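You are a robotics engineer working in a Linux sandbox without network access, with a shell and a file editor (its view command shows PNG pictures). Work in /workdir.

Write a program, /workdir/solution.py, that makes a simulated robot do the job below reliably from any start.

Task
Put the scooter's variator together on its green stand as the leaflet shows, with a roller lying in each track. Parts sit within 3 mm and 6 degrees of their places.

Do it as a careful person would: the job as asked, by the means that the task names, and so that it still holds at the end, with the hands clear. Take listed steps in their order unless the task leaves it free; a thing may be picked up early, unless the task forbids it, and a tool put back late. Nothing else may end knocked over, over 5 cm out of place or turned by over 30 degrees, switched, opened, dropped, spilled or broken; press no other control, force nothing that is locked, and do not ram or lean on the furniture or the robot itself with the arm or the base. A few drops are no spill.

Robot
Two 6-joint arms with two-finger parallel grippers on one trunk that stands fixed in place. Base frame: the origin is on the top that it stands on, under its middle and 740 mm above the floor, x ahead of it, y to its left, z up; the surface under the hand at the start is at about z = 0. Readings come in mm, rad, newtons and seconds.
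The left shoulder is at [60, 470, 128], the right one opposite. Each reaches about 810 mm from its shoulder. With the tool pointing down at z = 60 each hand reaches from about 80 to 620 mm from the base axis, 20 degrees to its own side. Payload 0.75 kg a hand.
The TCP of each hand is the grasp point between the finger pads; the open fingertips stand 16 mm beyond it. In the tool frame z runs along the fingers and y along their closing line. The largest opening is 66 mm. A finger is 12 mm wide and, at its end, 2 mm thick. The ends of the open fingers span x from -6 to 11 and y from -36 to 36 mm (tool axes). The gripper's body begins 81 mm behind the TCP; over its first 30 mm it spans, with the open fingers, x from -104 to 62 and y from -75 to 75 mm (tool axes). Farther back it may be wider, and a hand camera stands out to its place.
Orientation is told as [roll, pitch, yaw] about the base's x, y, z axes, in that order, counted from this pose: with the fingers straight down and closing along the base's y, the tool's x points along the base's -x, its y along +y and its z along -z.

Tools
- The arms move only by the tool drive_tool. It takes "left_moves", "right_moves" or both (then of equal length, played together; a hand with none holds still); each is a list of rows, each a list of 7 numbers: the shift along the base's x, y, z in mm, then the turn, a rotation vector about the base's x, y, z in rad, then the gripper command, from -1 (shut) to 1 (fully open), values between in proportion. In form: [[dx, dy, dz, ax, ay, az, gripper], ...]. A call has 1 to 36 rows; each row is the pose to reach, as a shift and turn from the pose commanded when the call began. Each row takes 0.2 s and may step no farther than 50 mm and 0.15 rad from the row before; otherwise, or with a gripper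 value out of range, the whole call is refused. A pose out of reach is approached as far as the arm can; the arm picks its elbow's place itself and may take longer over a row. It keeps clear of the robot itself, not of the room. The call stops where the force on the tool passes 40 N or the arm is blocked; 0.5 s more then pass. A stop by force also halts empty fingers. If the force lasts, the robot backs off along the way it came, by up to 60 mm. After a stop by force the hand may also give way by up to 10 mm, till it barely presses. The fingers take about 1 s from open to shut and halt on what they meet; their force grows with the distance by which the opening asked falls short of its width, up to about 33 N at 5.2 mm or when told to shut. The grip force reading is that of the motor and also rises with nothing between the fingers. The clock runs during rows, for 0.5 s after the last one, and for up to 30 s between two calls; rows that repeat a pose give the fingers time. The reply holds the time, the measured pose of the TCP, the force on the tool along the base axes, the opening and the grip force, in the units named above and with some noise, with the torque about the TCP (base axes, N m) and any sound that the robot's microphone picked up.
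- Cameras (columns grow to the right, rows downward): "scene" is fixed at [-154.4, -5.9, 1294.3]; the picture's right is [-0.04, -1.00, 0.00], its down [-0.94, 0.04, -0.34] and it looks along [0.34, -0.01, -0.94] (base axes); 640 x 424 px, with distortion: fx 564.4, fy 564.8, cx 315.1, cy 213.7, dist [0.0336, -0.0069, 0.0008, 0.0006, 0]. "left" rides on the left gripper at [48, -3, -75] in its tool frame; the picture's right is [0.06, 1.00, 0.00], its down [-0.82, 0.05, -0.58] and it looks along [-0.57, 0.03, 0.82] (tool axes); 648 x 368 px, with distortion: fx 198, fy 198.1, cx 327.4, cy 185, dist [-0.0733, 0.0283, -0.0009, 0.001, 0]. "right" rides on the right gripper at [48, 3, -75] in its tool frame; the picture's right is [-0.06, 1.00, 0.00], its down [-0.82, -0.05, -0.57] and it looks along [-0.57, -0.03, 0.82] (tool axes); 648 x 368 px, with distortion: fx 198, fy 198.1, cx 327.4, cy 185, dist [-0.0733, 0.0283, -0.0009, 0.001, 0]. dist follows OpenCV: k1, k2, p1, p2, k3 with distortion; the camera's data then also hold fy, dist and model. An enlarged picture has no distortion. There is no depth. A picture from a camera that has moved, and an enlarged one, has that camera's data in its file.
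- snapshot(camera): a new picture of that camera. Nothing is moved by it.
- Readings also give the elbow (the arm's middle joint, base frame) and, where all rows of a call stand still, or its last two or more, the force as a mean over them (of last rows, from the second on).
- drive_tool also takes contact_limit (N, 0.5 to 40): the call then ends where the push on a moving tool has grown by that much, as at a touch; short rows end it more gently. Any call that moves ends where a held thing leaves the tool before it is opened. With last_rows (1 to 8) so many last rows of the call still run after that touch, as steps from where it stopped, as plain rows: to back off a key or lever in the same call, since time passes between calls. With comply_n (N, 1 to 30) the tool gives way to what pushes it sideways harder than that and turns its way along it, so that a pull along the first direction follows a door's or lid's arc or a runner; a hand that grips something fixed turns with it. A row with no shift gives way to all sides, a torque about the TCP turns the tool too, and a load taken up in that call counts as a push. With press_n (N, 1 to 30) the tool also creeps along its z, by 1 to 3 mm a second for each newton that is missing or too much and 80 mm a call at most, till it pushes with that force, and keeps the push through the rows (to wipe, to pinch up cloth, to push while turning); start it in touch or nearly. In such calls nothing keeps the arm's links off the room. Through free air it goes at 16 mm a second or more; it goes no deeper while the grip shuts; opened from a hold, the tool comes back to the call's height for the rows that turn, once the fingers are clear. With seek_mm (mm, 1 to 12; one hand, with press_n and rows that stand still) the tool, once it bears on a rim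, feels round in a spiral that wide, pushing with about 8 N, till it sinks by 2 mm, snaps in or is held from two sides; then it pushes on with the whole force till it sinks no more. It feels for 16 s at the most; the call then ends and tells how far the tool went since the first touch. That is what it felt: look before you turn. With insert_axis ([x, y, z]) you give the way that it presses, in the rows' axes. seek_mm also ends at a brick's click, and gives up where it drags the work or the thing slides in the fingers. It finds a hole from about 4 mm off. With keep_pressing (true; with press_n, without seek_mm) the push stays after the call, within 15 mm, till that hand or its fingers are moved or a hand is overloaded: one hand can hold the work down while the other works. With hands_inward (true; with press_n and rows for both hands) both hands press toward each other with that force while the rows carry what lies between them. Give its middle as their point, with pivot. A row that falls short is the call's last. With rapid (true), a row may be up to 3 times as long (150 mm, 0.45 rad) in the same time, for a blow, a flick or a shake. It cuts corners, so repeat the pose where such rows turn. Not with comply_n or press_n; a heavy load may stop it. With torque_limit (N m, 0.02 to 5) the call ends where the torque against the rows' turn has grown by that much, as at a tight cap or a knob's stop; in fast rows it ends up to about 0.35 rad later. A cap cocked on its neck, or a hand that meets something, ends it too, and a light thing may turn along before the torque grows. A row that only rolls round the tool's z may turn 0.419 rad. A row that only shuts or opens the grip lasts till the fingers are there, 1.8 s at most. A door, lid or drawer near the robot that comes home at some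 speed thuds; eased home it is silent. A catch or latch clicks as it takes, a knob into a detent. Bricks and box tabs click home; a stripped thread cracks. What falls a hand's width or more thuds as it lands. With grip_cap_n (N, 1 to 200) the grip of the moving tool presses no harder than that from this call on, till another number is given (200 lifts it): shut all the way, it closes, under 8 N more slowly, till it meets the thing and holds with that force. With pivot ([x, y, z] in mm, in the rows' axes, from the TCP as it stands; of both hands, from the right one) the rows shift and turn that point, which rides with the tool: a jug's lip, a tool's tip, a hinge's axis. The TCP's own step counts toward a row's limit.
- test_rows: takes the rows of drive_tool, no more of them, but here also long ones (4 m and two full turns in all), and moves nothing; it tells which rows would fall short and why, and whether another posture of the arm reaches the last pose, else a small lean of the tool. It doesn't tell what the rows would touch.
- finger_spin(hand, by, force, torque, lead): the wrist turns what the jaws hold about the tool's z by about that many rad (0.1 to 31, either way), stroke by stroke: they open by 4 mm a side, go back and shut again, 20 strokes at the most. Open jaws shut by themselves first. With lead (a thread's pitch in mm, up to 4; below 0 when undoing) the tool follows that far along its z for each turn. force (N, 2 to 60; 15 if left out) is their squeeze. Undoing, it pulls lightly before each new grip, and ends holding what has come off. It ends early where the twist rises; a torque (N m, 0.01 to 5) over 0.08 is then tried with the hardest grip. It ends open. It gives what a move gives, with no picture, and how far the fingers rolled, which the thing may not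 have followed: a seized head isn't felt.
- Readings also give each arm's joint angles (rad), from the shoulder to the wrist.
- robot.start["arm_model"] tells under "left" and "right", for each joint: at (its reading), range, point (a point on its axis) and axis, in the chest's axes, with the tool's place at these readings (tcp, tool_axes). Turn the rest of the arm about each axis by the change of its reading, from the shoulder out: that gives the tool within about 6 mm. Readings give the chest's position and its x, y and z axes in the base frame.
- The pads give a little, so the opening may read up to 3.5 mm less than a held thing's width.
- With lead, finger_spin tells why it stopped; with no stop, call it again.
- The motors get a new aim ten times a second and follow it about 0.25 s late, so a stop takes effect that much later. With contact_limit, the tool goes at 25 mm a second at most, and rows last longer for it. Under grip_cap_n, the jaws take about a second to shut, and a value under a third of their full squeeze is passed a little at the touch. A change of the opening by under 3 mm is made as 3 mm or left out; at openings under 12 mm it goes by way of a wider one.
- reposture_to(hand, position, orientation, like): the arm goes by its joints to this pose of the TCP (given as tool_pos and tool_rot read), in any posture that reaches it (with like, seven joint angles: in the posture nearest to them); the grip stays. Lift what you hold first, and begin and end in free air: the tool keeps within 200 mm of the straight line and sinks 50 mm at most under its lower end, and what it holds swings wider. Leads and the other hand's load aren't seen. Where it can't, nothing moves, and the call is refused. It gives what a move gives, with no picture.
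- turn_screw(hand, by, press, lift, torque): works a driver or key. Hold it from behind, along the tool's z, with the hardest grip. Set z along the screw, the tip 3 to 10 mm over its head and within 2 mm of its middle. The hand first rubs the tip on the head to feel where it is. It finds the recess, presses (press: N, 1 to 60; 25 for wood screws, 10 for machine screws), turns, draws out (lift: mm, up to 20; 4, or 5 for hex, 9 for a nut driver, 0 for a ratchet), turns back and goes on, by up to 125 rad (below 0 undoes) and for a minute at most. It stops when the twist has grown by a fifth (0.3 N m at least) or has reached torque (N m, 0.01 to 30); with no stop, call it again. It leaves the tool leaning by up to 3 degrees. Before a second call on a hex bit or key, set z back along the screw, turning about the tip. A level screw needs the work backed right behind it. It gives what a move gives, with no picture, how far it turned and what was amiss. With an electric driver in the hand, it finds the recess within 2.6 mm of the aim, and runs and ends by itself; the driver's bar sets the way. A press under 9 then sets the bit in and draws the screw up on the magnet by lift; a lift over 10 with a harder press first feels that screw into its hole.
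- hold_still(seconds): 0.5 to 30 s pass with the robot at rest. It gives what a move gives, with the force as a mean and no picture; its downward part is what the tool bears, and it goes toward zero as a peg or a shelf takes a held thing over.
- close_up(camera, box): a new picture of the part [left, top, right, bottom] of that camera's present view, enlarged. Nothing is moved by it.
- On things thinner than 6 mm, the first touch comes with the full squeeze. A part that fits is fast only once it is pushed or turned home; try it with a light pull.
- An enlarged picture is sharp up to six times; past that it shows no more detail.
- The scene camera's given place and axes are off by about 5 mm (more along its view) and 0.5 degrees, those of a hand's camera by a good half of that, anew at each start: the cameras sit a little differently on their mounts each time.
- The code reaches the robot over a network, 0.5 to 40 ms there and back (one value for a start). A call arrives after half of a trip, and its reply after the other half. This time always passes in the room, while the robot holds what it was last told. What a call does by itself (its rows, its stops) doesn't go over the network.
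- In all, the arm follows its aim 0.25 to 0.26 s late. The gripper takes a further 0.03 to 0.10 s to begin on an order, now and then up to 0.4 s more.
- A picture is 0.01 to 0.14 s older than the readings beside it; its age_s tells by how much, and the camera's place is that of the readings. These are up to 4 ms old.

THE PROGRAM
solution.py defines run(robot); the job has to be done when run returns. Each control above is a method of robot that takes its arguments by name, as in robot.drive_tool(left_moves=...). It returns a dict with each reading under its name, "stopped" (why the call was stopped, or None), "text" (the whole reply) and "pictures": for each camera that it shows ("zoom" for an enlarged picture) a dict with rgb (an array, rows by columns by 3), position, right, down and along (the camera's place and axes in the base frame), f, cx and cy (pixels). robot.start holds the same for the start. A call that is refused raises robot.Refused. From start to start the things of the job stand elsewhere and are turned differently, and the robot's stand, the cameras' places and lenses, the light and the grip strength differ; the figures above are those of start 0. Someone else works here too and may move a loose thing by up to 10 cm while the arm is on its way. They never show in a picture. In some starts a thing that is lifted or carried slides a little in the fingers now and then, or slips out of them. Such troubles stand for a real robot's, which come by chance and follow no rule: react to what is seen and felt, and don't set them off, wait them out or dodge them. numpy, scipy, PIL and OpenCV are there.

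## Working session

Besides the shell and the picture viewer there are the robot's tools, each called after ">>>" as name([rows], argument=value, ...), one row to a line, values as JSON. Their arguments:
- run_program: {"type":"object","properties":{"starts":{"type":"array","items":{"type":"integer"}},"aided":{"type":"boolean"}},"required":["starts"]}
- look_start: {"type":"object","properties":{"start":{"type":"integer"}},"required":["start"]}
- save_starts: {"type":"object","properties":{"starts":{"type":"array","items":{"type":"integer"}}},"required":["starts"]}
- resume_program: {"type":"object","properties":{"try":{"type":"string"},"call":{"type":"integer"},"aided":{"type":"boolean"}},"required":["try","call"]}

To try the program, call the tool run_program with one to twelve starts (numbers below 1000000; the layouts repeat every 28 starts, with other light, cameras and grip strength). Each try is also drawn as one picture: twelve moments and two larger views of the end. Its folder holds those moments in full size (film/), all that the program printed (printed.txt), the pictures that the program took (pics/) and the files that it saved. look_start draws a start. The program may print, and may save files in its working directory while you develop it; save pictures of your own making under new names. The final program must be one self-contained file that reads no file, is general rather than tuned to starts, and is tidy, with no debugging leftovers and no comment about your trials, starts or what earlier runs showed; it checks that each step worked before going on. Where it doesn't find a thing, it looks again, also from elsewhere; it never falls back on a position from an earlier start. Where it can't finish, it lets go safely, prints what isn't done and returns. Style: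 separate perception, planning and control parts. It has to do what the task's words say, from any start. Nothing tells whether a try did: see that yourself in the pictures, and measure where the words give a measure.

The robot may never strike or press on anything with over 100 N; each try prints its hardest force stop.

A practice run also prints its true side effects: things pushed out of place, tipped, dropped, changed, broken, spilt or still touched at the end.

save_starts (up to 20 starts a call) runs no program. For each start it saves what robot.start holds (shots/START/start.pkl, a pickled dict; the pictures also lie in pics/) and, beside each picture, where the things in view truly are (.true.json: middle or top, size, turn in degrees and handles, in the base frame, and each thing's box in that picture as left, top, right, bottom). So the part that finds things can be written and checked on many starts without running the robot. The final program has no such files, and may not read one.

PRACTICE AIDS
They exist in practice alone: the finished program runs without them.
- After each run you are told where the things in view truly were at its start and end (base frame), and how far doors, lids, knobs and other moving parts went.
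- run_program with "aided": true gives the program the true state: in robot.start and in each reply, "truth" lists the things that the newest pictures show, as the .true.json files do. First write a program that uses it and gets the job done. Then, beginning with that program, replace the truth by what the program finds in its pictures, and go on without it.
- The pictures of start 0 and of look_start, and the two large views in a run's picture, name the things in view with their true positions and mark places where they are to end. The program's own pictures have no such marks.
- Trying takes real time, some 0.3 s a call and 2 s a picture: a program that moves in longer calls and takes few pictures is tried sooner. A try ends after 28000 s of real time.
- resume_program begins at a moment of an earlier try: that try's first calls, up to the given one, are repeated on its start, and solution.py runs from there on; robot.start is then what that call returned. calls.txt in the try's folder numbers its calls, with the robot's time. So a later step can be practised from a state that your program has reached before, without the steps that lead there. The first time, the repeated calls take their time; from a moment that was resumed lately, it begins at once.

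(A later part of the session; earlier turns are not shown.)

```bash
cd /workdir && cat src/j_job.py
```

```text
# ----------------------------------------------------------------------------------------------
# Control: getting about and looking
# ----------------------------------------------------------------------------------------------

# Looks for the pulley: target in the robot's frame, distance, yaw.
OVERVIEWS = (((300, -130, 0), 360, 0), ((260, -60, 0), 310, 10), ((340, -230, 0), 330, 20), ((300, -130, 0), 300, 90))
# Looks at the pulley: distance, yaw, slant.
SIGHTS = {'right': ((220, 70, 30), (200, 150, 10), (200, -60, 10)), 'left': ((330, -70, 40), (360, -92, 52))}
# Looks into the pulley: distance, yaw, slant.
INSPECTIONS = ((135, 50, 0), (135, 140, 12), (135, -30, 12))
# Looks over the work top: arm, target in the robot's frame, distance, yaw, slant.
OUTLOOKS = ([(0, (280, y, 0), 340, 90, slant) for y, slant in ((-30, 15), (-200, 5), (-370, 0))]
            + [(1, (280, y, 0), 340, -90, slant) for y, slant in ((130, 5), (290, 0))])
FURTHER_OUTLOOKS = [(int(y > 0), (x, y, 0), 280, yaw, slant) for y in (-320, -180, -40, 100, 240, 380)
                    for x, yaw, slant in ((430, 0, 25), (130, -110 * np.sign(y), 20))]


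class Scout:
    """Moves the arms clear of all things, and keeps the scene up to date with what their cameras show."""

    def __init__(self, robot):
        self.robot, self.calibration, self.scene = robot, Calibration(robot.start), Scene()
        self.arms = [Arm(robot, side, self.calibration) for side in SIDES]
        self.busy, self.letdowns, self.pulley_lost, self.searched = None, [], False, False

    def terrain(self, without=None):
        return Terrain(self.calibration.base, self.scene, without)

    def way(self, arm, goal, opening=0.):
        way = route(arm, self.terrain(), arm.hand(), goal, max(opening, arm.width), arm.load())
        if way is None:
            raise Trouble(f'there is no free way for the {arm.side} hand')
        return way

    def use(self, arm):
        """Gets the other arm out of the way."""
        other = self.busy
        if other not in (None, arm) and np.linalg.norm((other.hand() - other.rest())[:3, 3]) > 30:
            other.go(*self.way(other, other.rest(), other.opening))
        self.busy = arm

    def travel(self, arm, goal):
        """Takes the open hand to a pose in free air; tells whether it got there."""
        if arm.joints_for(goal) is None:
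            return False
        self.use(arm)
        try:
            way = self.way(arm, goal, FULL_OPENING if arm.hand()[2, 3] > 95 else 0)
            if not arm.accepts(*way):
                return False
            arm.go(*way)
            if arm.opening < FULL_OPENING:
                arm.grip(FULL_OPENING)
        except Trouble:
            arm.back_off()
            return False
        return True

    def get_bearings(self):
        """Finds the pulley and the fingers, and from those how the arms truly stand; then the parts."""
        right, left = self.arms
        left.jump(left.posture(left.rest()))
        for target, distance, yaw in OVERVIEWS:
            right.jump(right.posture(vantage(right, apply(self.calibration.base, target), distance, yaw, 5)))
            right.settle()
            overview, joints = right.look(), right.q
            if self.take_sighting(right, *self.spot_pulley(right, overview)):
                break
        else:
            raise Trouble('the pulley was not found')
        for arm in self.arms:
            self.calibrate(arm)
            if arm is right:
                overview.pose = right.camera(joints)
                self.scene.leaflet = find_leaflet(overview)
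            self.survey([outlook for outlook in OUTLOOKS if self.arms[outlook[0]] is arm])

    def calibrate(self, arm):
        """Sights the pulley and the fingers from several sides, and from further ones till enough sightings agree."""
        sights, calibration = SIGHTS[arm.side], self.calibration
        wanted = len(sights) + (arm is self.arms[0])
        for distance, yaw, slant in sights + tuple((d + 20, yaw + 12, slant + 6) for d, yaw, slant in sights):
            if calibration.agreeing(arm.side) < wanted and self.travel(arm, vantage(arm, 50 * Z, distance, yaw, slant)):
                view = arm.look(45 * Z, 70)
                self.take_sighting(arm, view, find_pulley(view, np.eye(4)))
                arm.measure_fingers()
        if calibration.agreeing(arm.side) < wanted - 1:
            raise Trouble(f'the {arm.side} camera does not make out the pulley')

    def spot_pulley(self, arm, overview):
        """A closer view of the green stand that an overview shows, and the pulley's fit in it."""
        stand = find_stand(overview, self.calibration.base)
        view = arm.look(stand + 40 * Z, 100)
        return view, find_pulley(view, pose(point=stand), np.radians(np.arange(0, 360, 10)))

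    def take_sighting(self, arm, view, fit):
        if is_pulley(fit):
            self.calibration.add(arm.side, arm.q, inv(fit.pose) @ view.pose)
        return is_pulley(fit)

    def follow_pulley(self, arm):
        """Notes where the pulley, which may have been shifted, stands now as seen from the hand."""
        pulley, middle = self.scene.pulley, 60 * Z
        view = arm.look(apply(pulley, middle), max([55] + [2 * RADII[part.kind] for part in arm.load()]))
        others = self.scene.bodies()[1:] + [(MESHES[part.kind], arm.hand() @ part.pose) for part in arm.load()]
        fit = match(view, PULLEY, pulley, spread_of(1, 2), 0, others, middle)
        if fit.score < 0.65:
            wider = match(view, PULLEY, pulley, spread_of([1, 1, 5], 8), 15, others, middle,
                          reaches=(14, 10, 8, 6, 5, 4, 3, 3, 3))
            fit = max(fit, wider, key=lambda fit: fit.score)
        self.pulley_lost = not is_pulley(fit)
        if self.pulley_lost:
            raise Trouble('the pulley is not where it was')
        self.scene.pulley = levelled(fit.pose, middle)

    def seek_pulley(self):
        """Looks from high up for the pulley when it has been moved far."""
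        arm, base = self.arms[0], self.calibration.base
        for target, distance, yaw in [(apply(inv(base), self.scene.pulley[:3, 3]), 330, 20), *OVERVIEWS]:
            if self.travel(arm, vantage(arm, apply(base, target), distance, yaw, 5)):
                _, fit = self.spot_pulley(arm, arm.look())
                if is_pulley(fit):
                    self.scene.pulley, self.pulley_lost = levelled(fit.pose, 60 * Z), False
                    return
        raise Trouble('the pulley was not found again')

    def doubts(self, point):
        """How often a part was expected here in vain or gave trouble."""
        return sum(np.linalg.norm((point - other)[:2]) < 15 for other in self.letdowns)

    def is_news(self, point):
        """Whether a part could lie here that is not known yet."""
        x, y, _ = apply(inv(self.calibration.base), point)
        known = any(np.linalg.norm((point - part.pose[:3, 3])[:2]) < RADII[part.kind] + 6 for part in self.scene.parts())
        return (x > -110 and abs(y) < 540 and np.hypot(x, y) > 50 and not known and self.doubts(point) < 4
                and not self.scene.on_leaflet(point) and not (self.scene.on_stand(point) and not self.letdowns))

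    def scan(self, arm, target, radius):
        """Takes a closer look at each spot that may be a missing part."""
        scene = self.scene
        if scene.leaflet is None:
            scene.leaflet = find_leaflet(arm.look())
        wide = arm.look(target, radius)
        for kind in NEEDED:
            spots = [spot for spot in find_spots(wide, kind, target, 280) if self.is_news(spot)]
            for spot in spots[:NEEDED[kind] + 3]:
                kinds = [k for k in dict.fromkeys((kind, 'boss')) if k in scene.missing()]
                if kinds and self.is_news(spot):
                    view = arm.look(spot, RADII[kind] + 30)
                    part = next(filter(None, (recognise(view, k, spot, scene) for k in kinds)), None)
                    if part is None and kind == 'plate' and scene.on_stand(spot):
                        part = find_leaning_plate(view, spot, scene)
                    if part and self.is_news(part.pose[:3, 3]) and not scene.is_in_line(part, view.pose[:3, 3]):
                        scene.loose.append(part)

    def survey(self, outlooks):
        """Looks for missing parts from one outlook after the other until none is missing."""
        for index, target, distance, yaw, slant in outlooks:
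            arm, target = self.arms[index], apply(self.calibration.base, target)
            if self.scene.missing() and self.travel(arm, vantage(arm, target, distance, yaw, slant, 7)):
                self.scan(arm, target, 0.46 * distance)

    def search(self):
        """Looks for what is missing, first round the place where something last went wrong and in the pulley."""
        if self.letdowns:
            target = apply(inv(self.calibration.base), self.letdowns[-1]) * [1, 1, 0]
            index = int(target[1] > 0)
            yaw = np.degrees(heading(target - self.arms[index].chain.points[1]))
            self.survey([(index, target, 290, yaw + turn, 20) for turn in (0, 60)])
            self.search_pulley()
        self.survey(OUTLOOKS + FURTHER_OUTLOOKS)
        self.searched = True

    def look_into_pulley(self, sight):
        """Takes the seating hand to a sight of the pulley (None: where it is); tells whether it got there."""
        arm = self.arms[0]
        there = sight is None or self.travel(arm, vantage(arm, apply(self.scene.pulley, 60 * Z), *sight))
        if there:
            self.follow_pulley(arm)
        return there

    def search_pulley(self):
        """Looks whether a missing part has fallen into a seat or lies astray in the pulley."""
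        arm, scene = self.arms[0], self.scene
        for sight in INSPECTIONS:
            if scene.missing() and self.look_into_pulley(sight):
                for index in scene.vacant():
                    if SEATS[index].kind in scene.missing():
                        self.check_seat(index)
                for kind in scene.missing():
                    fits = [find_stray(arm.look(spot, RADII[kind] + 14), kind, spot, scene)
                            for spot in stray_spots(arm.look(apply(scene.pulley, 62 * Z), 55), kind, scene)]
                    fits = [fit for fit in fits if fit and self.doubts(fit.pose[:3, 3]) < 6]
                    if fits:
                        scene.loose.append(Part(kind, max(fits, key=evidence).pose))

    def check_seat(self, index):
        scene, seat = self.scene, self.scene.seat(index)
        scene.seated.discard(index)
        if is_seated(self.arms[0].look(seat.pose[:3, 3], RADII[seat.kind] + 10), seat, scene.bodies()):
            scene.seated.add(index)

    def inspect(self, indices, sights):
        """Checks these seats from one sight after the other till all are seen filled."""
        for sight in sights:
            if indices and self.look_into_pulley(sight):
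                for index in indices:
                    self.check_seat(index)
                indices = [index for index in indices if index not in self.scene.seated]
        if indices:
            self.letdowns.append(self.scene.pulley[:3, 3])
            raise Trouble(f'a {SEATS[indices[0]].kind} is not seen in its seat')


# ----------------------------------------------------------------------------------------------
# Control: the job, step by step
# ----------------------------------------------------------------------------------------------

# In the pulley the fingertips stay above `lowest_tips` and open by `spare`, clear of its bush, stops and ribs.
# A part has most play if it is aimed `outward` of its seat by so much, as it enters and as it ends.
Fitting = namedtuple('Fitting', 'lowest_tips spare outward')
FITTINGS = {'boss': Fitting(55.7, 4, (0, 0)), 'roller': Fitting(59.3, 2.4, (0.8, 0.8)),
            'slide': Fitting(59.3, 3.5, (-0.7, 0.2)), 'plate': Fitting(66, 5, (0, 0)), 'collar': Fitting(74, 5, (0, 0))}


class Job(Scout):
    def choose_plan(self, part, seat, approved=None):
        """The best plan that the robot accepts, for the arm of one `approved` before, and the way to its start."""
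        terrain = self.terrain()
        planner = Planner(self.arms, self.terrain(part), part, max(self.doubts(part.pose[:3, 3]) - 1, 0))
        plans = (plan for plan in planner.plans(seat) if approved is None or plan.arm is approved.arm)
        for plan in islice(plans, 60):
            arm, hand, load = plan.arm, plan.grasp.hand, [Part(part.kind, inv(plan.grasp.hand) @ part.pose)]
            onward = route(arm, planner.terrain, raised(hand, HOVER + 10), raised(plan.hover, 12), plan.grasp.width, load)
            if onward:
                self.use(arm)
                way = route(arm, terrain, arm.hand(), raised(drawn_back(hand, HOVER), 12), plan.grasp.opening + 8)
                known = approved and is_near(hand, approved.grasp.hand, 3, 0.1)
                if way and (known or arm.accepts(*way, hand)):
                    return plan, way
        self.scene.forget(part)
        raise Trouble(f'there is no way to take a {part.kind}')

    def reach_for(self, part, seat):
        """Brings a hand over a part and looks at it from there; gives the part as seen and the plan for it."""
        last = None
        for _ in range(6):
            plan, way = self.choose_plan(part, seat, last)
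            arm, hover, middle = plan.arm, drawn_back(plan.grasp.hand, HOVER), part.pose[:3, 3]
            if last and is_near(arm.hand(), hover, 12, 0.3):
                return part, plan
            arm.opening = plan.grasp.opening + 8
            arm.come_down(*way[:-1], hover)
            self.scene.forget(part)
            seen = find_again(arm.look(middle, RADII[part.kind] + 12), part, self.scene)
            if seen is None:
                raise Trouble(f'a {part.kind} is not where it was')
            part, last = seen, plan
            self.scene.loose.append(part)
        raise Trouble(f'a {part.kind} looks different each time')

    def pick(self, arm, part, grasp):
        arm.opening = grasp.opening
        arm.align(drawn_back(grasp.hand, HOVER), TIPS, 0.9)
        arm.touch_down(grasp.hand)
        if arm.height_over(grasp.hand, TIPS) > 3.5:
            raise Trouble(f'the fingers do not get round a {part.kind}')
        if np.linalg.norm(arm.miss(grasp.hand, TIPS, arm.q)[:2]) > 1.5:
            arm.trim(grasp.hand, TIPS, arm.q)
        arm.grip(0)
        if not -4.5 < arm.width - grasp.width < 2.5:
            arm.grip(grasp.opening)
            raise Trouble(f'the fingers missed a {part.kind}')
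        self.scene.forget(part)
        arm.held, arm.grasp = Part(part.kind, inv(grasp.hand) @ part.pose), grasp
        outward = self.scene.out_from_under(part)
        if outward.any():
            arm.go(shift(*outward, 4) @ arm.hand(), slow=100)
        arm.lift(HOVER + 10)

    def carry(self, arm, hover):
        """Brings the held part to hover somewhere, and looks how it lies in the fingers there."""
        arm.come_down(*self.way(arm, raised(hover, 12))[:-1], hover)
        if not arm.look_at_held():
            raise Trouble(f'a {arm.held.kind} is not in the hand as it should be')

    def put_down(self, arm, release):
        arm.touch_down(raised(release, -0.5))
        self.scene.loose.append(arm.let_go(7))
        arm.lift(HOVER + 15)

    def take_aim(self, arm, index):
        """The hand's pose, turned much as it is, that seats the held part in the pulley as that is seen now."""
        self.follow_pulley(arm)
        return min(seatings(self.scene.seat(index), arm.held.pose),
                   key=lambda hand: np.linalg.norm(rotvec(inv(hand) @ arm.hand())))

    def push_home(self, arm, seat, release):
        """Feeds the held part in and lowers it as far as the fingers may go; tells whether it got there."""
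        lowest_tips, _, outward = FITTINGS[seat.kind]
        entering, ending = (shift(*by * seat.pose[:3, 0]) @ release for by in outward)
        nose = arm.held.pose[:3, 3] + 19 * Z * (seat.kind == 'boss')
        end = max(lowest_tips - release[2, 3], -0.5)
        entered = raised(entering, seat.entry - 6 if seat.entry - 9 > end else end)
        arm.align(raised(entering, seat.entry - 1.5), nose, 0.4, 6)
        arm.dip(entered, nose)
        if not arm.ease_in(entered, nose):
            return False
        if seat.entry - 9 > end:
            arm.lower(raised(ending, end), nose)
            arm.ease_in(raised(ending, end), nose)
        arm.look_at_held(self.scene.bodies())
        return lies_in(seat, arm.hand() @ arm.held.pose, max(end, 0) + 3.5, 9)

    def insert(self, arm, index):
        kind, _, entry = SEATS[index]
        release = self.take_aim(arm, index)
        for _ in range(4):
            arm.come_down(raised(release, entry + 4.5))
            if not arm.look_at_held():
                raise Trouble(f'the {kind} is not in the hand as it should be')
            release = self.take_aim(arm, index)
            if self.push_home(arm, self.scene.seat(index), release):
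                break
            arm.go(raised(arm.hand(), release[2, 3] + entry + 8 - arm.hand()[2, 3]), slow=100)
        else:
            raise Trouble(f'the {kind} does not go in')
        arm.let_go(FITTINGS[kind].spare)
        arm.go(raised(arm.hand(), 16), raised(arm.hand(), 40))
        self.inspect([index], (None, *INSPECTIONS))

    def advance(self, index):
        """Seats a part, or else turns one, brings it nearer or takes a stray one out of the pulley."""
        if self.pulley_lost:
            self.seek_pulley()
        if not self.searched or all(part.kind != SEATS[index].kind for part in self.scene.loose):
            self.search()
        if index in self.scene.seated:
            return
        seat = self.scene.seat(index)
        candidates = self.scene.strays() or [part for part in self.scene.loose if part.kind == seat.kind]
        if not candidates:
            self.letdowns = self.letdowns[-1:] or [self.scene.pulley[:3, 3]]
            raise Trouble(f'no loose {seat.kind} is in sight')
        part = min(candidates, key=lambda part: 100 * self.doubts(part.pose[:3, 3])
                   + np.linalg.norm((part.pose[:3, 3] - self.arms[0].shoulder())[:2]))
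        where = part.pose[:3, 3]
        self.letdowns.append(where)
        part, plan = self.reach_for(part, seat)
        self.pick(plan.arm, part, plan.grasp)
        self.letdowns = [point for point in self.letdowns if np.linalg.norm((point - where)[:2]) > 15]
        arm = plan.arm
        self.carry(arm, plan.hover)
        if plan.spot is None:
            self.insert(arm, index)
        else:
            self.put_down(arm, resting(*arm.held, arm.hand()[:3, :3], plan.spot))

    def recover(self):
        """Gets the busy hand empty and into free air."""
        arm, self.searched = self.busy, False
        where = arm.hand()[:3, 3]
        arm.back_off()
        for part in self.scene.strays():
            self.scene.forget(part)
        if arm.held and arm.width < 5:
            self.letdowns.append(where)
            arm.held = None
        if arm.held:
            planner = Planner(self.arms, self.terrain(), Part(arm.held.kind, arm.hand() @ arm.held.pose))
            spots = planner.free_spots(arm, True) + planner.free_spots(arm, False)
            ends = (planner.set_down(arm, arm.held.pose, arm.grasp.lean, arm.grasp.opening, spots, drop)
                    for drop in (0, 3, 8))
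            release, _ = next(filter(None, ends), (None, None))
            if release is None:
                raise Trouble(f'there is no place to set the {arm.held.kind} down')
            arm.come_down(*self.way(arm, raised(release, 22))[:-1], raised(release, 10))
            self.put_down(arm, release)

    def attempt(self, step, *arguments):
        """Runs a step; tells whether it worked."""
        try:
            step(*arguments)
        except (Trouble, self.robot.Refused) as trouble:
            print('Setback:', trouble)
            return False
        return True

    def assemble(self):
        """Fills the seats in the leaflet's order, and looks over all that the plate will hide before it goes on."""
        setbacks, inspected = [0] * len(SEATS), False
        for _ in range(90):
            index = min(self.scene.vacant(), default=None)
            if index is None or setbacks[index] > 8:
                return
            if SEATS[index].kind == 'plate' and not inspected and not self.pulley_lost:
                worked = inspected = self.attempt(self.inspect, range(index), INSPECTIONS)
            else:
                worked = self.attempt(self.advance, index)
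            setbacks[index] += not worked
            if not worked and not any(self.attempt(self.recover) for _ in range(3)):
                return

    def withdraw(self):
        """Lets go, low over whatever is beneath, of a part that is still held, and takes the hand away."""
        arm = self.busy
        if arm and arm.held:
            points = apply(arm.hand() @ arm.held.pose, MESHES[arm.held.kind].vertices)
            self.put_down(arm, raised(arm.hand(), -self.terrain().headroom(points, 2).min()))
        self.use(None)


def run(robot):
    job = Job(robot)
    if any(job.attempt(job.get_bearings) for _ in range(3)):
        job.assemble()
    job.attempt(job.withdraw)
    undone = [SEATS[index].kind for index in job.scene.vacant()]
    print('Not done; still to be fitted: ' + ', '.join(undone) if undone else 'The variator is put together.')
```

>>> run_program(starts=[204,221,240,241,242,243,244,245,246,247,248,249])

```text
start 204: the program ran to its end; ended at 590 s after 390 calls; force stops 0; side effects: none; picture: runs/032_start204/film.png
truly, at the start (base frame, mm): pulley boss middle [170.0, 24.0, 19.0], turned 159.0 degrees; roller weight middle [75.0, -36.0, 9.0], turned -2.0 degrees; roller weight middle [284.0, 115.0, 18.0], turned -94.0 degrees; roller weight middle [250.0, 175.0, 18.0], turned -90.0 degrees; roller weight middle [150.0, -185.0, 9.0], turned 125.0 degrees; roller weight middle [240.0, 23.0, 18.0], turned -71.0 degrees; roller weight middle [345.0, 172.0, 18.0], turned 120.0 degrees; slide piece middle [458.0, -68.0, 17.0], turned -169.0 degrees; slide piece middle [468.0, 86.0, 17.0], turned 157.0 degrees; slide piece middle [428.0, 106.0, 17.0], turned -83.0 degrees; ramp plate middle [310.0, -295.0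, 23.0], turned -90.0 degrees; thrust collar middle [428.0, -206.0, 13.0], turned -176.0 degrees; variator pulley middle [325.0, -80.0, 47.0], turned -90.0 degrees; variator job board middle [340.0, -80.0, 15.0], turned -90.0 degrees; leaflet middle [603.0, -128.0, 133.0], turned -89.0 degrees
truly, at the end (base frame, mm): roller weight middle [300.0, -80.0, 54.0], turned 180.0 degrees; roller weight middle [313.0, -101.0, 54.0], turned -120.0 degrees; roller weight middle [313.0, -58.0, 54.0], turned -60.0 degrees; roller weight middle [337.0, -102.0, 54.0], turned 120.0 degrees; slide piece middle [356.0, -62.0, 62.0], turned 30.0 degrees; slide piece middle [325.0, -115.0, 62.0], turned -90.0 degrees; slide piece middle [294.0, -62.0, 62.0], turned 150.0 degrees; ramp plate middle [325.0, -80.0, 69.0], turned -90.0 degrees; thrust collar middle [325.0, -80.0, 78.0], turned -150.0 degrees; yellow cloth middle [304.0, -577.0, 20.0], its own corners [[372.0, -480.0, 1.0], [299.0, -541.0, 1.0], [166.0, -579.0, 1.0], [406.0, -653.0, 1.0]], 32% lying open; variator pulley middle [325.0, -80.0, 47.0], turned -90.0 degrees; variator job board middle [340.0, -80.0, 15.0], turned -90.0 degrees; leaflet middle [603.0, -128.0, 133.0], turned -89.0 degrees
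The variator is put together.

start 221: the program ran to its end; ended at 583 s after 401 calls; force stops 0; side effects: none; picture: runs/032_start221/film.png
truly, at the start (base frame, mm): pulley boss middle [183.0, -266.0, 28.0], turned -85.0 degrees; roller weight middle [57.0, 23.0, 9.0], turned -5.0 degrees; roller weight middle [105.0, 46.0, 9.0], turned 48.0 degrees; roller weight middle [126.0, 208.0, 9.0], turned 102.0 degrees; roller weight middle [171.0, -71.0, 18.0], turned -139.0 degrees; roller weight middle [290.0, 187.0, 18.0], turned -157.0 degrees; slide piece middle [411.0, -70.0, 17.0], turned -130.0 degrees; slide piece middle [358.0, 144.0, 17.0], turned -81.0 degrees; slide piece middle [325.0, 300.0, 8.0], turned -18.0 degrees; ramp plate middle [260.0, -295.0, 23.0], turned -90.0 degrees; thrust collar middle [364.0, -217.0, 13.0], turned 86.0 degrees; variator pulley middle [275.0, -80.0, 47.0], turned -90.0 degrees; variator job board middle [290.0, -80.0, 15.0], turned -90.0 degrees; leaflet middle [566.0, -85.0, 133.0], turned -91.0 degrees
truly, at the end (base frame, mm): roller weight middle [263.0, -59.0, 54.0], turned -60.0 degrees; roller weight middle [287.0, -59.0, 54.0], turned -120.0 degrees; roller weight middle [288.0, -102.0, 54.0], turned -60.0 degrees; slide piece middle [306.0, -62.0, 62.0], turned 30.0 degrees; slide piece middle [244.0, -62.0, 62.0], turned 149.0 degrees; slide piece middle [275.0, -115.0, 62.0], turned -90.0 degrees; ramp plate middle [275.0, -79.0, 69.0], turned -90.0 degrees; thrust collar middle [275.0, -80.0, 78.0], turned 114.0 degrees; yellow cloth middle [254.0, -578.0, 20.0], its own corners [[321.0, -480.0, 1.0], [249.0, -541.0, 1.0], [116.0, -579.0, 1.0], [356.0, -653.0, 1.0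]], 32% lying open; variator pulley middle [275.0, -80.0, 47.0], turned -90.0 degrees; variator job board middle [290.0, -80.0, 15.0], turned -90.0 degrees; leaflet middle [566.0, -85.0, 133.0], turned -91.0 degrees
The variator is put together.

start 240: the program ran to its end; ended at 617 s after 417 calls; force stops 0; side effects: none; picture: runs/032_start240/film.png
truly, at the start (base frame, mm): pulley boss middle [134.0, -75.0, 19.0], turned -175.0 degrees; roller weight middle [99.0, 13.0, 9.0], turned 89.0 degrees; roller weight middle [229.0, -142.0, 18.0], turned 32.0 degrees; roller weight middle [227.0, 85.0, 18.0], turned 103.0 degrees; roller weight middle [230.0, -248.0, 18.0], turned -10.0 degrees; roller weight middle [292.0, -69.0, 18.0], turned -142.0 degrees; roller weight middle [280.0, 106.0, 18.0], turned -176.0 degrees; slide piece middle [463.0, -217.0, 17.0], turned -151.0 degrees; slide piece middle [379.0, 92.0, 17.0], turned -41.0 degrees; slide piece middle [377.0, 165.0, 8.0], turned -24.0 degrees; ramp plate middle [310.0, -395.0, 23.0], turned -90.0 degrees; thrust collar middle [425.0, -273.0, 13.0], turned -179.0 degrees; variator pulley middle [325.0, -180.0, 47.0], turned -90.0 degrees; variator job board middle [340.0, -180.0, 15.0], turned -90.0 degrees; leaflet middle [619.0, -233.0, 133.0], turned -92.0 degrees
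truly, at the end (base frame, mm): roller weight middle [337.0, -159.0, 54.0], turned 59.0 degrees; roller weight middle [313.0, -200.0, 54.0], turned 60.0 degrees; roller weight middle [349.0, -180.0, 54.0], turned 0.0 degrees; roller weight middle [313.0, -158.0, 54.0], turned -63.0 degrees; roller weight middle [338.0, -202.0, 54.0], turned 119.0 degrees; slide piece middle [356.0, -162.0, 62.0], turned 30.0 degrees; slide piece middle [295.0, -162.0, 62.0], turned 150.0 degrees; slide piece middle [325.0, -215.0, 62.0], turned -90.0 degrees; ramp plate middle [325.0, -180.0, 69.0], turned -91.0 degrees; thrust collar middle [325.0, -180.0, 78.0], turned -174.0 degrees; variator pulley middle [325.0, -180.0, 47.0], turned -90.0 degrees; variator job board middle [340.0, -180.0, 15.0], turned -90.0 degrees; yellow cloth middle [304.0, -677.0, 20.0], its own corners [[372.0, -580.0, 1.0], [300.0, -641.0, 1.0], [166.0, -679.0, 1.0], [406.0, -753.0, 1.0]], 32% lying open; leaflet middle [619.0, -233.0, 133.0], turned -92.0 degrees
Setback: a roller is not where it was
The variator is put together.

start 241: the program ran to its end; ended at 606 s after 399 calls; force stops 0; side effects: none; picture: runs/032_start241/film.png
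truly, at the start (base frame, mm): pulley boss middle [284.0, -66.0, 28.0], turned -9.0 degrees; roller weight middle [183.0, -41.0, 9.0], turned -69.0 degrees; roller weight middle [229.0, -258.0, 18.0], turned 136.0 degrees; roller weight middle [325.0, 139.0, 9.0], turned -177.0 degrees; roller weight middle [215.0, -202.0, 18.0], turned -35.0 degrees; roller weight middle [265.0, 13.0, 18.0], turned 165.0 degrees; roller weight middle [312.0, 108.0, 18.0], turned -102.0 degrees; slide piece middle [428.0, -86.0, 17.0], turned -113.0 degrees; slide piece middle [387.0, 51.0, 17.0], turned 31.0 degrees; slide piece middle [428.0, 79.0, 17.0], turned -62.0 degrees; ramp plate middle [310.0, -395.0, 23.0], turned -90.0 degrees; thrust collar middle [423.0, -292.0, 13.0], turned 75.0 degrees; variator pulley middle [325.0, -180.0, 47.0], turned -90.0 degrees; variator job board middle [340.0, -180.0, 15.0], turned -90.0 degrees; leaflet middle [622.0, -93.0, 133.0], turned -91.0 degrees
truly, at the end (base frame, mm): pulley boss middle [325.0, -180.0, 44.0], turned -8.0 degrees; roller weight middle [312.0, -158.0, 54.0], turned -61.0 degrees; roller weight middle [349.0, -181.0, 54.0], turned 0.0 degrees; roller weight middle [337.0, -202.0, 54.0], turned 120.0 degrees; roller weight middle [337.0, -159.0, 54.0], turned 60.0 degrees; roller weight middle [301.0, -180.0, 54.0], turned -1.0 degrees; roller weight middle [312.0, -202.0, 54.0], turned -120.0 degrees; slide piece middle [356.0, -162.0, 62.0], turned 30.0 degrees; slide piece middle [294.0, -162.0, 62.0], turned 150.0 degrees; slide piece middle [324.0, -215.0, 62.0], turned -90.0 degrees; ramp plate middle [325.0, -180.0, 69.0], turned -91.0 degrees; thrust collar middle [325.0, -180.0, 78.0], turned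 104.0 degrees; variator pulley middle [325.0, -180.0, 47.0], turned -90.0 degrees; variator job board middle [340.0, -180.0, 15.0], turned -90.0 degrees; yellow cloth middle [304.0, -677.0, 20.0], its own corners [[372.0, -580.0, 1.0], [300.0, -641.0, 1.0], [166.0, -679.0, 1.0], [406.0, -753.0, 1.0]], 32% lying open
The variator is put together.

start 242: the program ran to its end; ended at 608 s after 402 calls; force stops 0; side effects: none; picture: runs/032_start242/film.png
truly, at the start (base frame, mm): pulley boss middle [214.0, -93.0, 28.0], turned 89.0 degrees; roller weight middle [283.0, -29.0, 18.0], turned 115.0 degrees; roller weight middle [210.0, -245.0, 18.0], turned 158.0 degrees; roller weight middle [283.0, 67.0, 18.0], turned -38.0 degrees; roller weight middle [213.0, -3.0, 18.0], turned 121.0 degrees; roller weight middle [245.0, 47.0, 18.0], turned 87.0 degrees; roller weight middle [320.0, 102.0, 18.0], turned 138.0 degrees; slide piece middle [491.0, -86.0, 6.0], turned 177.0 degrees; slide piece middle [470.0, -1.0, 17.0], turned -153.0 degrees; slide piece middle [363.0, 65.0, 17.0], turned 85.0 degrees; ramp plate middle [310.0, -395.0, 23.0], turned -90.0 degrees; thrust collar middle [463.0, -331.0, 13.0], turned 145.0 degrees; variator pulley middle [325.0, -180.0, 47.0], turned -90.0 degrees; variator job board middle [340.0, -180.0, 15.0], turned -90.0 degrees; leaflet middle [611.0, -193.0, 133.0], turned -92.0 degrees
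truly, at the end (base frame, mm): pulley boss middle [325.0, -180.0, 44.0], turned 59.0 degrees; roller weight middle [312.0, -159.0, 54.0], turned 120.0 degrees; roller weight middle [349.0, -180.0, 54.0], turned -180.0 degrees; roller weight middle [312.0, -202.0, 54.0], turned 60.0 degrees; roller weight middle [337.0, -159.0, 54.0], turned 60.0 degrees; roller weight middle [301.0, -180.0, 54.0], turned 0.0 degrees; roller weight middle [337.0, -202.0, 54.0], turned 120.0 degrees; slide piece middle [355.0, -163.0, 62.0], turned 30.0 degrees; slide piece middle [325.0, -216.0, 62.0], turned -90.0 degrees; slide piece middle [294.0, -162.0, 62.0], turned 150.0 degrees; ramp plate middle [325.0, -180.0, 69.0], turned -90.0 degrees; thrust collar middle [325.0, -180.0, 78.0], turned 142.0 degrees; variator pulley middle [325.0, -180.0, 47.0], turned -90.0 degrees; variator job board middle [340.0, -180.0, 15.0], turned -90.0 degrees; yellow cloth middle [304.0, -678.0, 20.0], its own corners [[371.0, -580.0, 1.0], [299.0, -641.0, 1.0], [166.0, -679.0, 1.0], [406.0, -753.0, 1.0]], 32% lying open; leaflet middle [611.0, -193.0, 133.0], turned -92.0 degrees
The variator is put together.

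start 243: the program ran to its end; ended at 644 s after 425 calls; force stops 0; side effects: none; picture: runs/032_start243/film.png
truly, at the start (base frame, mm): pulley boss middle [124.0, -150.0, 19.0], turned -36.0 degrees; roller weight middle [247.0, -188.0, 18.0], turned -89.0 degrees; roller weight middle [167.0, 118.0, 9.0], turned 116.0 degrees; roller weight middle [223.0, 177.0, 18.0], turned -168.0 degrees; roller weight middle [288.0, -207.0, 18.0], turned -97.0 degrees; roller weight middle [212.0, 141.0, 18.0], turned -117.0 degrees; roller weight middle [232.0, 207.0, 18.0], turned 177.0 degrees; slide piece middle [429.0, -198.0, 17.0], turned 92.0 degrees; slide piece middle [382.0, 153.0, 17.0], turned 134.0 degrees; slide piece middle [463.0, 126.0, 17.0], turned -173.0 degrees; ramp plate middle [310.0, -295.0, 23.0], turned -90.0 degrees; thrust collar middle [448.0, -133.0, 13.0], turned -55.0 degrees; variator pulley middle [325.0, -80.0, 47.0], turned -90.0 degrees; variator job board middle [340.0, -80.0, 15.0], turned -90.0 degrees; leaflet middle [614.0, -62.0, 133.0], turned -93.0 degrees
truly, at the end (base frame, mm): pulley boss middle [325.0, -80.0, 44.0], turned -56.0 degrees; roller weight middle [349.0, -80.0, 54.0], turned -179.0 degrees; roller weight middle [312.0, -58.0, 54.0], turned 118.0 degrees; roller weight middle [313.0, -101.0, 54.0], turned -120.0 degrees; roller weight middle [336.0, -59.0, 54.0], turned -120.0 degrees; roller weight middle [300.0, -80.0, 54.0], turned 180.0 degrees; roller weight middle [338.0, -101.0, 54.0], turned 120.0 degrees; slide piece middle [356.0, -62.0, 62.0], turned 30.0 degrees; slide piece middle [294.0, -62.0, 62.0], turned 150.0 degrees; slide piece middle [325.0, -115.0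, 62.0], turned -90.0 degrees; ramp plate middle [325.0, -80.0, 69.0], turned -90.0 degrees; thrust collar middle [325.0, -80.0, 78.0], turned -54.0 degrees; yellow cloth middle [304.0, -577.0, 20.0], its own corners [[372.0, -480.0, 1.0], [299.0, -541.0, 1.0], [166.0, -579.0, 1.0], [406.0, -653.0, 1.0]], 32% lying open; variator pulley middle [325.0, -80.0, 47.0], turned -90.0 degrees; variator job board middle [340.0, -80.0, 15.0], turned -90.0 degrees
The variator is put together.

start 244: the program ran to its end; ended at 699 s after 455 calls; force stops 0; side effects: none; picture: runs/032_start244/film.png
truly, at the start (base frame, mm): pulley boss middle [84.0, -30.0, 19.0], turned -77.0 degrees; roller weight middle [46.0, 65.0, 9.0], turned -149.0 degrees; roller weight middle [156.0, 91.0, 18.0], turned -89.0 degrees; roller weight middle [249.0, 207.0, 18.0], turned -165.0 degrees; roller weight middle [159.0, -172.0, 18.0], turned 25.0 degrees; roller weight middle [113.0, 33.0, 9.0], turned -51.0 degrees; roller weight middle [170.0, 193.0, 18.0], turned -168.0 degrees; slide piece middle [405.0, -74.0, 17.0], turned 176.0 degrees; slide piece middle [421.0, 104.0, 17.0], turned -62.0 degrees; slide piece middle [369.0, 82.0, 17.0], turned 157.0 degrees; ramp plate middle [260.0, -295.0, 23.0], turned -90.0 degrees; thrust collar middle [405.0, -219.0, 13.0], turned 28.0 degrees; variator pulley middle [275.0, -80.0, 47.0], turned -90.0 degrees; variator job board middle [290.0, -80.0, 15.0], turned -90.0 degrees; leaflet middle [552.0, -26.0, 133.0], turned -93.0 degrees
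truly, at the end (base frame, mm): pulley boss middle [275.0, -80.0, 44.0], turned -87.0 degrees; roller weight middle [263.0, -58.0, 54.0], turned -60.0 degrees; roller weight middle [251.0, -80.0, 54.0], turned 180.0 degrees; roller weight middle [288.0, -102.0, 54.0], turned 120.0 degrees; roller weight middle [300.0, -80.0, 54.0], turned 0.0 degrees; roller weight middle [287.0, -59.0, 54.0], turned -120.0 degrees; roller weight middle [263.0, -101.0, 54.0], turned -120.0 degrees; slide piece middle [306.0, -62.0, 62.0], turned 30.0 degrees; slide piece middle [275.0, -115.0, 62.0], turned -90.0 degrees; slide piece middle [245.0, -63.0, 62.0], turned 150.0 degrees; ramp plate middle [275.0, -80.0, 69.0], turned -90.0 degrees; thrust collar middle [275.0, -80.0, 78.0], turned 28.0 degrees; yellow cloth middle [254.0, -578.0, 20.0], its own corners [[321.0, -480.0, 1.0], [249.0, -541.0, 1.0], [116.0, -579.0, 1.0], [356.0, -653.0, 1.0]], 32% lying open; variator pulley middle [275.0, -80.0, 47.0], turned -90.0 degrees; variator job board middle [290.0, -80.0, 15.0], turned -90.0 degrees
The variator is put together.

start 245: the program ran to its end; ended at 658 s after 425 calls; force stops 0; side effects: none; picture: runs/032_start245/film.png
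truly, at the start (base frame, mm): pulley boss middle [173.0, -40.0, 10.0], turned -90.0 degrees; roller weight middle [210.0, -177.0, 18.0], turned -44.0 degrees; roller weight middle [186.0, 7.0, 7.0], turned 126.0 degrees; roller weight middle [294.0, 157.0, 18.0], turned 149.0 degrees; roller weight middle [133.0, -195.0, 9.0], turned -105.0 degrees; roller weight middle [292.0, -23.0, 18.0], turned -106.0 degrees; roller weight middle [254.0, 157.0, 18.0], turned 65.0 degrees; slide piece middle [349.0, -255.0, 17.0], turned 69.0 degrees; slide piece middle [488.0, 191.0, 8.0], turned -140.0 degrees; slide piece middle [385.0, 218.0, 8.0], turned 147.0 degrees; ramp plate middle [310.0, -345.0, 23.0], turned -90.0 degrees; thrust collar middle [455.0, -192.0, 13.0], turned 92.0 degrees; variator pulley middle [325.0, -130.0, 47.0], turned -90.0 degrees; variator job board middle [340.0, -130.0, 15.0], turned -90.0 degrees; leaflet middle [611.0, -164.0, 133.0], turned -95.0 degrees
truly, at the end (base frame, mm): roller weight middle [337.0, -109.0, 54.0], turned -120.0 degrees; roller weight middle [312.0, -108.0, 54.0], turned -60.0 degrees; roller weight middle [337.0, -151.0, 54.0], turned 118.0 degrees; roller weight middle [300.0, -130.0, 54.0], turned 180.0 degrees; roller weight middle [313.0, -150.0, 54.0], turned 60.0 degrees; slide piece middle [356.0, -112.0, 62.0], turned 30.0 degrees; slide piece middle [295.0, -112.0, 62.0], turned 150.0 degrees; slide piece middle [325.0, -165.0, 62.0], turned -90.0 degrees; ramp plate middle [325.0, -130.0, 69.0], turned -90.0 degrees; thrust collar middle [325.0, -130.0, 78.0], turned 124.0 degrees; yellow cloth middle [304.0, -627.0, 20.0], its own corners [[372.0, -530.0, 1.0], [299.0, -591.0, 1.0], [166.0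, -629.0, 1.0], [406.0, -703.0, 1.0]], 32% lying open; variator pulley middle [325.0, -130.0, 47.0], turned -90.0 degrees; variator job board middle [340.0, -130.0, 15.0], turned -90.0 degrees; leaflet middle [611.0, -164.0, 133.0], turned -95.0 degrees
Setback: a slide is not where it was
The variator is put together.

start 246: the program ran to its end; ended at 573 s after 391 calls; force stops 0; side effects: none; picture: runs/032_start246/film.png
truly, at the start (base frame, mm): pulley boss middle [170.0, -96.0, 11.0], turned 90.0 degrees; roller weight middle [124.0, -288.0, 9.0], turned 165.0 degrees; roller weight middle [277.0, -5.0, 18.0], turned -9.0 degrees; roller weight middle [177.0, 101.0, 9.0], turned 8.0 degrees; roller weight middle [214.0, -145.0, 18.0], turned 152.0 degrees; roller weight middle [234.0, -291.0, 18.0], turned 158.0 degrees; roller weight middle [309.0, 98.0, 18.0], turned 88.0 degrees; slide piece middle [439.0, -160.0, 17.0], turned 1.0 degrees; slide piece middle [423.0, 37.0, 17.0], turned -132.0 degrees; slide piece middle [387.0, 187.0, 8.0], turned -100.0 degrees; ramp plate middle [310.0, -395.0, 23.0], turned -90.0 degrees; thrust collar middle [439.0, -297.0, 13.0], turned -176.0 degrees; variator pulley middle [325.0, -180.0, 47.0], turned -90.0 degrees; variator job board middle [340.0, -180.0, 15.0], turned -90.0 degrees; leaflet middle [607.0, -116.0, 133.0], turned -86.0 degrees
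truly, at the end (base frame, mm): pulley boss middle [325.0, -180.0, 44.0], turned 37.0 degrees; roller weight middle [300.0, -180.0, 54.0], turned 180.0 degrees; roller weight middle [313.0, -201.0, 54.0], turned -120.0 degrees; roller weight middle [313.0, -158.0, 54.0], turned 120.0 degrees; roller weight middle [338.0, -158.0, 54.0], turned -120.0 degrees; roller weight middle [338.0, -201.0, 54.0], turned 120.0 degrees; slide piece middle [356.0, -162.0, 62.0], turned 30.0 degrees; slide piece middle [294.0, -162.0, 62.0], turned 150.0 degrees; slide piece middle [325.0, -215.0, 62.0], turned -90.0 degrees; ramp plate middle [325.0, -180.0, 69.0], turned -90.0 degrees; thrust collar middle [325.0, -180.0, 78.0], turned -144.0 degrees; variator pulley middle [325.0, -180.0, 47.0], turned -90.0 degrees; variator job board middle [340.0, -180.0, 15.0], turned -90.0 degrees; yellow cloth middle [304.0, -678.0, 20.0], its own corners [[371.0, -580.0, 1.0], [299.0, -641.0, 1.0], [166.0, -679.0, 1.0], [406.0, -753.0, 1.0]], 32% lying open; leaflet middle [607.0, -116.0, 133.0], turned -86.0 degrees
The variator is put together.

start 247: the program ran to its end; ended at 716 s after 437 calls; force stops 0; side effects: none; picture: runs/032_start247/film.png
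truly, at the start (base frame, mm): pulley boss middle [179.0, -210.0, 11.0], turned 90.0 degrees; roller weight middle [123.0, 15.0, 9.0], turned -72.0 degrees; roller weight middle [129.0, -81.0, 9.0], turned -33.0 degrees; roller weight middle [183.0, 175.0, 7.0], turned 114.0 degrees; roller weight middle [217.0, -75.0, 18.0], turned 170.0 degrees; roller weight middle [162.0, 60.0, 9.0], turned 38.0 degrees; roller weight middle [291.0, 174.0, 18.0], turned -180.0 degrees; slide piece middle [430.0, -199.0, 17.0], turned 20.0 degrees; slide piece middle [404.0, 85.0, 17.0], turned -91.0 degrees; slide piece middle [467.0, 207.0, 17.0], turned -32.0 degrees; ramp plate middle [310.0, -295.0, 23.0], turned -90.0 degrees; thrust collar middle [441.0, -24.0, 13.0], turned -13.0 degrees; variator pulley middle [325.0, -80.0, 47.0], turned -90.0 degrees; variator job board middle [340.0, -80.0, 15.0], turned -90.0 degrees; leaflet middle [609.0, -14.0, 133.0], turned -89.0 degrees
truly, at the end (base frame, mm): pulley boss middle [325.0, -80.0, 44.0], turned 1.0 degrees; roller weight middle [313.0, -59.0, 54.0], turned -60.0 degrees; roller weight middle [313.0, -101.0, 54.0], turned -120.0 degrees; roller weight middle [337.0, -58.0, 54.0], turned -120.0 degrees; roller weight middle [301.0, -80.0, 54.0], turned 0.0 degrees; roller weight middle [337.0, -102.0, 54.0], turned -60.0 degrees; slide piece middle [355.0, -63.0, 62.0], turned 30.0 degrees; slide piece middle [294.0, -62.0, 62.0], turned 150.0 degrees; slide piece middle [325.0, -116.0, 62.0], turned -90.0 degrees; ramp plate middle [325.0, -80.0, 69.0], turned -90.0 degrees; thrust collar middle [325.0, -80.0, 78.0], turned -10.0 degrees; yellow cloth middle [304.0, -577.0, 20.0], its own corners [[372.0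, -480.0, 1.0], [299.0, -541.0, 1.0], [166.0, -579.0, 1.0], [406.0, -653.0, 1.0]], 32% lying open; variator pulley middle [325.0, -80.0, 47.0], turned -90.0 degrees; variator job board middle [340.0, -80.0, 15.0], turned -90.0 degrees
The variator is put together.

start 248: the program ran to its end; ended at 544 s after 386 calls; force stops 0; side effects: none; picture: runs/032_start248/film.png
truly, at the start (base frame, mm): pulley boss middle [224.0, -55.0, 28.0], turned -77.0 degrees; roller weight middle [143.0, -19.0, 9.0], turned 160.0 degrees; roller weight middle [173.0, -189.0, 9.0], turned 70.0 degrees; roller weight middle [345.0, 84.0, 18.0], turned -76.0 degrees; roller weight middle [131.0, -281.0, 9.0], turned -174.0 degrees; roller weight middle [170.0, -69.0, 9.0], turned 33.0 degrees; roller weight middle [215.0, 93.0, 18.0], turned -146.0 degrees; slide piece middle [447.0, -243.0, 17.0], turned -130.0 degrees; slide piece middle [518.0, 80.0, 8.0], turned 139.0 degrees; slide piece middle [477.0, 177.0, 8.0], turned -99.0 degrees; ramp plate middle [310.0, -395.0, 23.0], turned -90.0 degrees; thrust collar middle [369.0, -39.0, 13.0], turned -148.0 degrees; variator pulley middle [325.0, -180.0, 47.0], turned -90.0 degrees; variator job board middle [340.0, -180.0, 15.0], turned -90.0 degrees; leaflet middle [613.0, -238.0, 133.0], turned -94.0 degrees
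truly, at the end (base frame, mm): pulley boss middle [325.0, -180.0, 44.0], turned -107.0 degrees; roller weight middle [301.0, -180.0, 54.0], turned -180.0 degrees; roller weight middle [337.0, -159.0, 54.0], turned 60.0 degrees; roller weight middle [338.0, -202.0, 54.0], turned -60.0 degrees; roller weight middle [349.0, -180.0, 54.0], turned 180.0 degrees; roller weight middle [313.0, -158.0, 54.0], turned 120.0 degrees; roller weight middle [313.0, -200.0, 54.0], turned -119.0 degrees; slide piece middle [356.0, -162.0, 62.0], turned 30.0 degrees; slide piece middle [294.0, -162.0, 62.0], turned 150.0 degrees; slide piece middle [325.0, -215.0, 62.0], turned -90.0 degrees; ramp plate middle [325.0, -180.0, 69.0], turned -90.0 degrees; thrust collar middle [325.0, -180.0, 78.0], turned -150.0 degrees; variator pulley middle [325.0, -180.0, 47.0], turned -90.0 degrees; variator job board middle [340.0, -180.0, 15.0], turned -90.0 degrees; yellow cloth middle [304.0, -678.0, 20.0], its own corners [[371.0, -580.0, 1.0], [299.0, -641.0, 1.0], [166.0, -679.0, 1.0], [406.0, -753.0, 1.0]], 32% lying open; leaflet middle [613.0, -238.0, 133.0], turned -94.0 degrees
Setback: a slide is not where it was
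The variator is put together.

start 249: the program ran to its end; ended at 692 s after 464 calls; force stops 0; side effects: none; picture: runs/032_start249/film.png
truly, at the start (base frame, mm): pulley boss middle [183.0, -266.0, 28.0], turned -85.0 degrees; roller weight middle [57.0, 23.0, 9.0], turned -5.0 degrees; roller weight middle [105.0, 46.0, 9.0], turned 48.0 degrees; roller weight middle [126.0, 208.0, 9.0], turned 102.0 degrees; roller weight middle [171.0, -71.0, 18.0], turned -139.0 degrees; roller weight middle [66.0, -80.0, 9.0], turned -115.0 degrees; roller weight middle [290.0, 187.0, 18.0], turned -157.0 degrees; slide piece middle [411.0, -70.0, 17.0], turned -130.0 degrees; slide piece middle [358.0, 144.0, 17.0], turned -81.0 degrees; slide piece middle [325.0, 300.0, 8.0], turned -18.0 degrees; ramp plate middle [260.0, -295.0, 23.0], turned -90.0 degrees; thrust collar middle [364.0, -217.0, 13.0], turned 86.0 degrees; variator pulley middle [275.0, -80.0, 47.0], turned -90.0 degrees; variator job board middle [290.0, -80.0, 15.0], turned -90.0 degrees; leaflet middle [566.0, -85.0, 133.0], turned -91.0 degrees
truly, at the end (base frame, mm): roller weight middle [263.0, -59.0, 54.0], turned 120.0 degrees; roller weight middle [288.0, -101.0, 54.0], turned -60.0 degrees; slide piece middle [306.0, -62.0, 62.0], turned 30.0 degrees; slide piece middle [245.0, -62.0, 62.0], turned 150.0 degrees; slide piece middle [276.0, -115.0, 62.0], turned -90.0 degrees; ramp plate middle [275.0, -79.0, 69.0], turned -90.0 degrees; thrust collar middle [275.0, -80.0, 78.0], turned 115.0 degrees; yellow cloth middle [254.0, -578.0, 20.0], its own corners [[321.0, -480.0, 1.0], [249.0, -541.0, 1.0], [116.0, -579.0, 1.0], [356.0, -653.0, 1.0]],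 32% lying open; variator pulley middle [275.0, -80.0, 47.0], turned -90.0 degrees; variator job board middle [290.0, -80.0, 15.0], turned -90.0 degrees; leaflet middle [566.0, -85.0, 133.0], turned -91.0 degrees
Setback: the right hand did not get where it should
Setback: the right hand did not get where it should
Setback: the right hand did not get where it should
Setback: the right hand did not get where it should
Setback: the right hand did not get where it should
Setback: the right hand did not get where it should
Setback: a roller is not where it was
The variator is put together.
```

```bash
cd /workdir && cat dev/lg.sh && grep -n "PRINT\|STOPPED\|test_rows" runs/032_start249/log.txt | head -40; ls runs/032_start249 | head -20
```

```text
#!/bin/bash
# lg.sh RUN [from to] : compact log
f=/workdir/runs/$1/log.txt
awk -v a=${2:-0} -v b=${3:-99999} '$1+0>=a && $1+0<=b' $f | sed 's/  */ /g' | grep -v "${X:-^$}" | cut -c1-${W:-130}
5: 13    15 test_rows 1 is at the shoulder); short by 2.0 mm and 1.641 rad; another posture of the arm reaches t
115:135   165 PRINT Setback: the right hand did not get where it should
116:136   166 PRINT Setback: the right hand did not get where it should
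117:137   167 PRINT Setback: the right hand did not get where it should
150:168   218 PRINT Setback: the right hand did not get where it should
151:169   220 PRINT Setback: the right hand did not get where it should
152:170   221 PRINT Setback: the right hand did not get where it should
156:174   226 PRINT Setback: a roller is not where it was
427:464   692 PRINT The variator is put together.
calls.txt
film
film.png
log.txt
pics
printed.txt
rec.pkl
sends.pkl
solution.py
```

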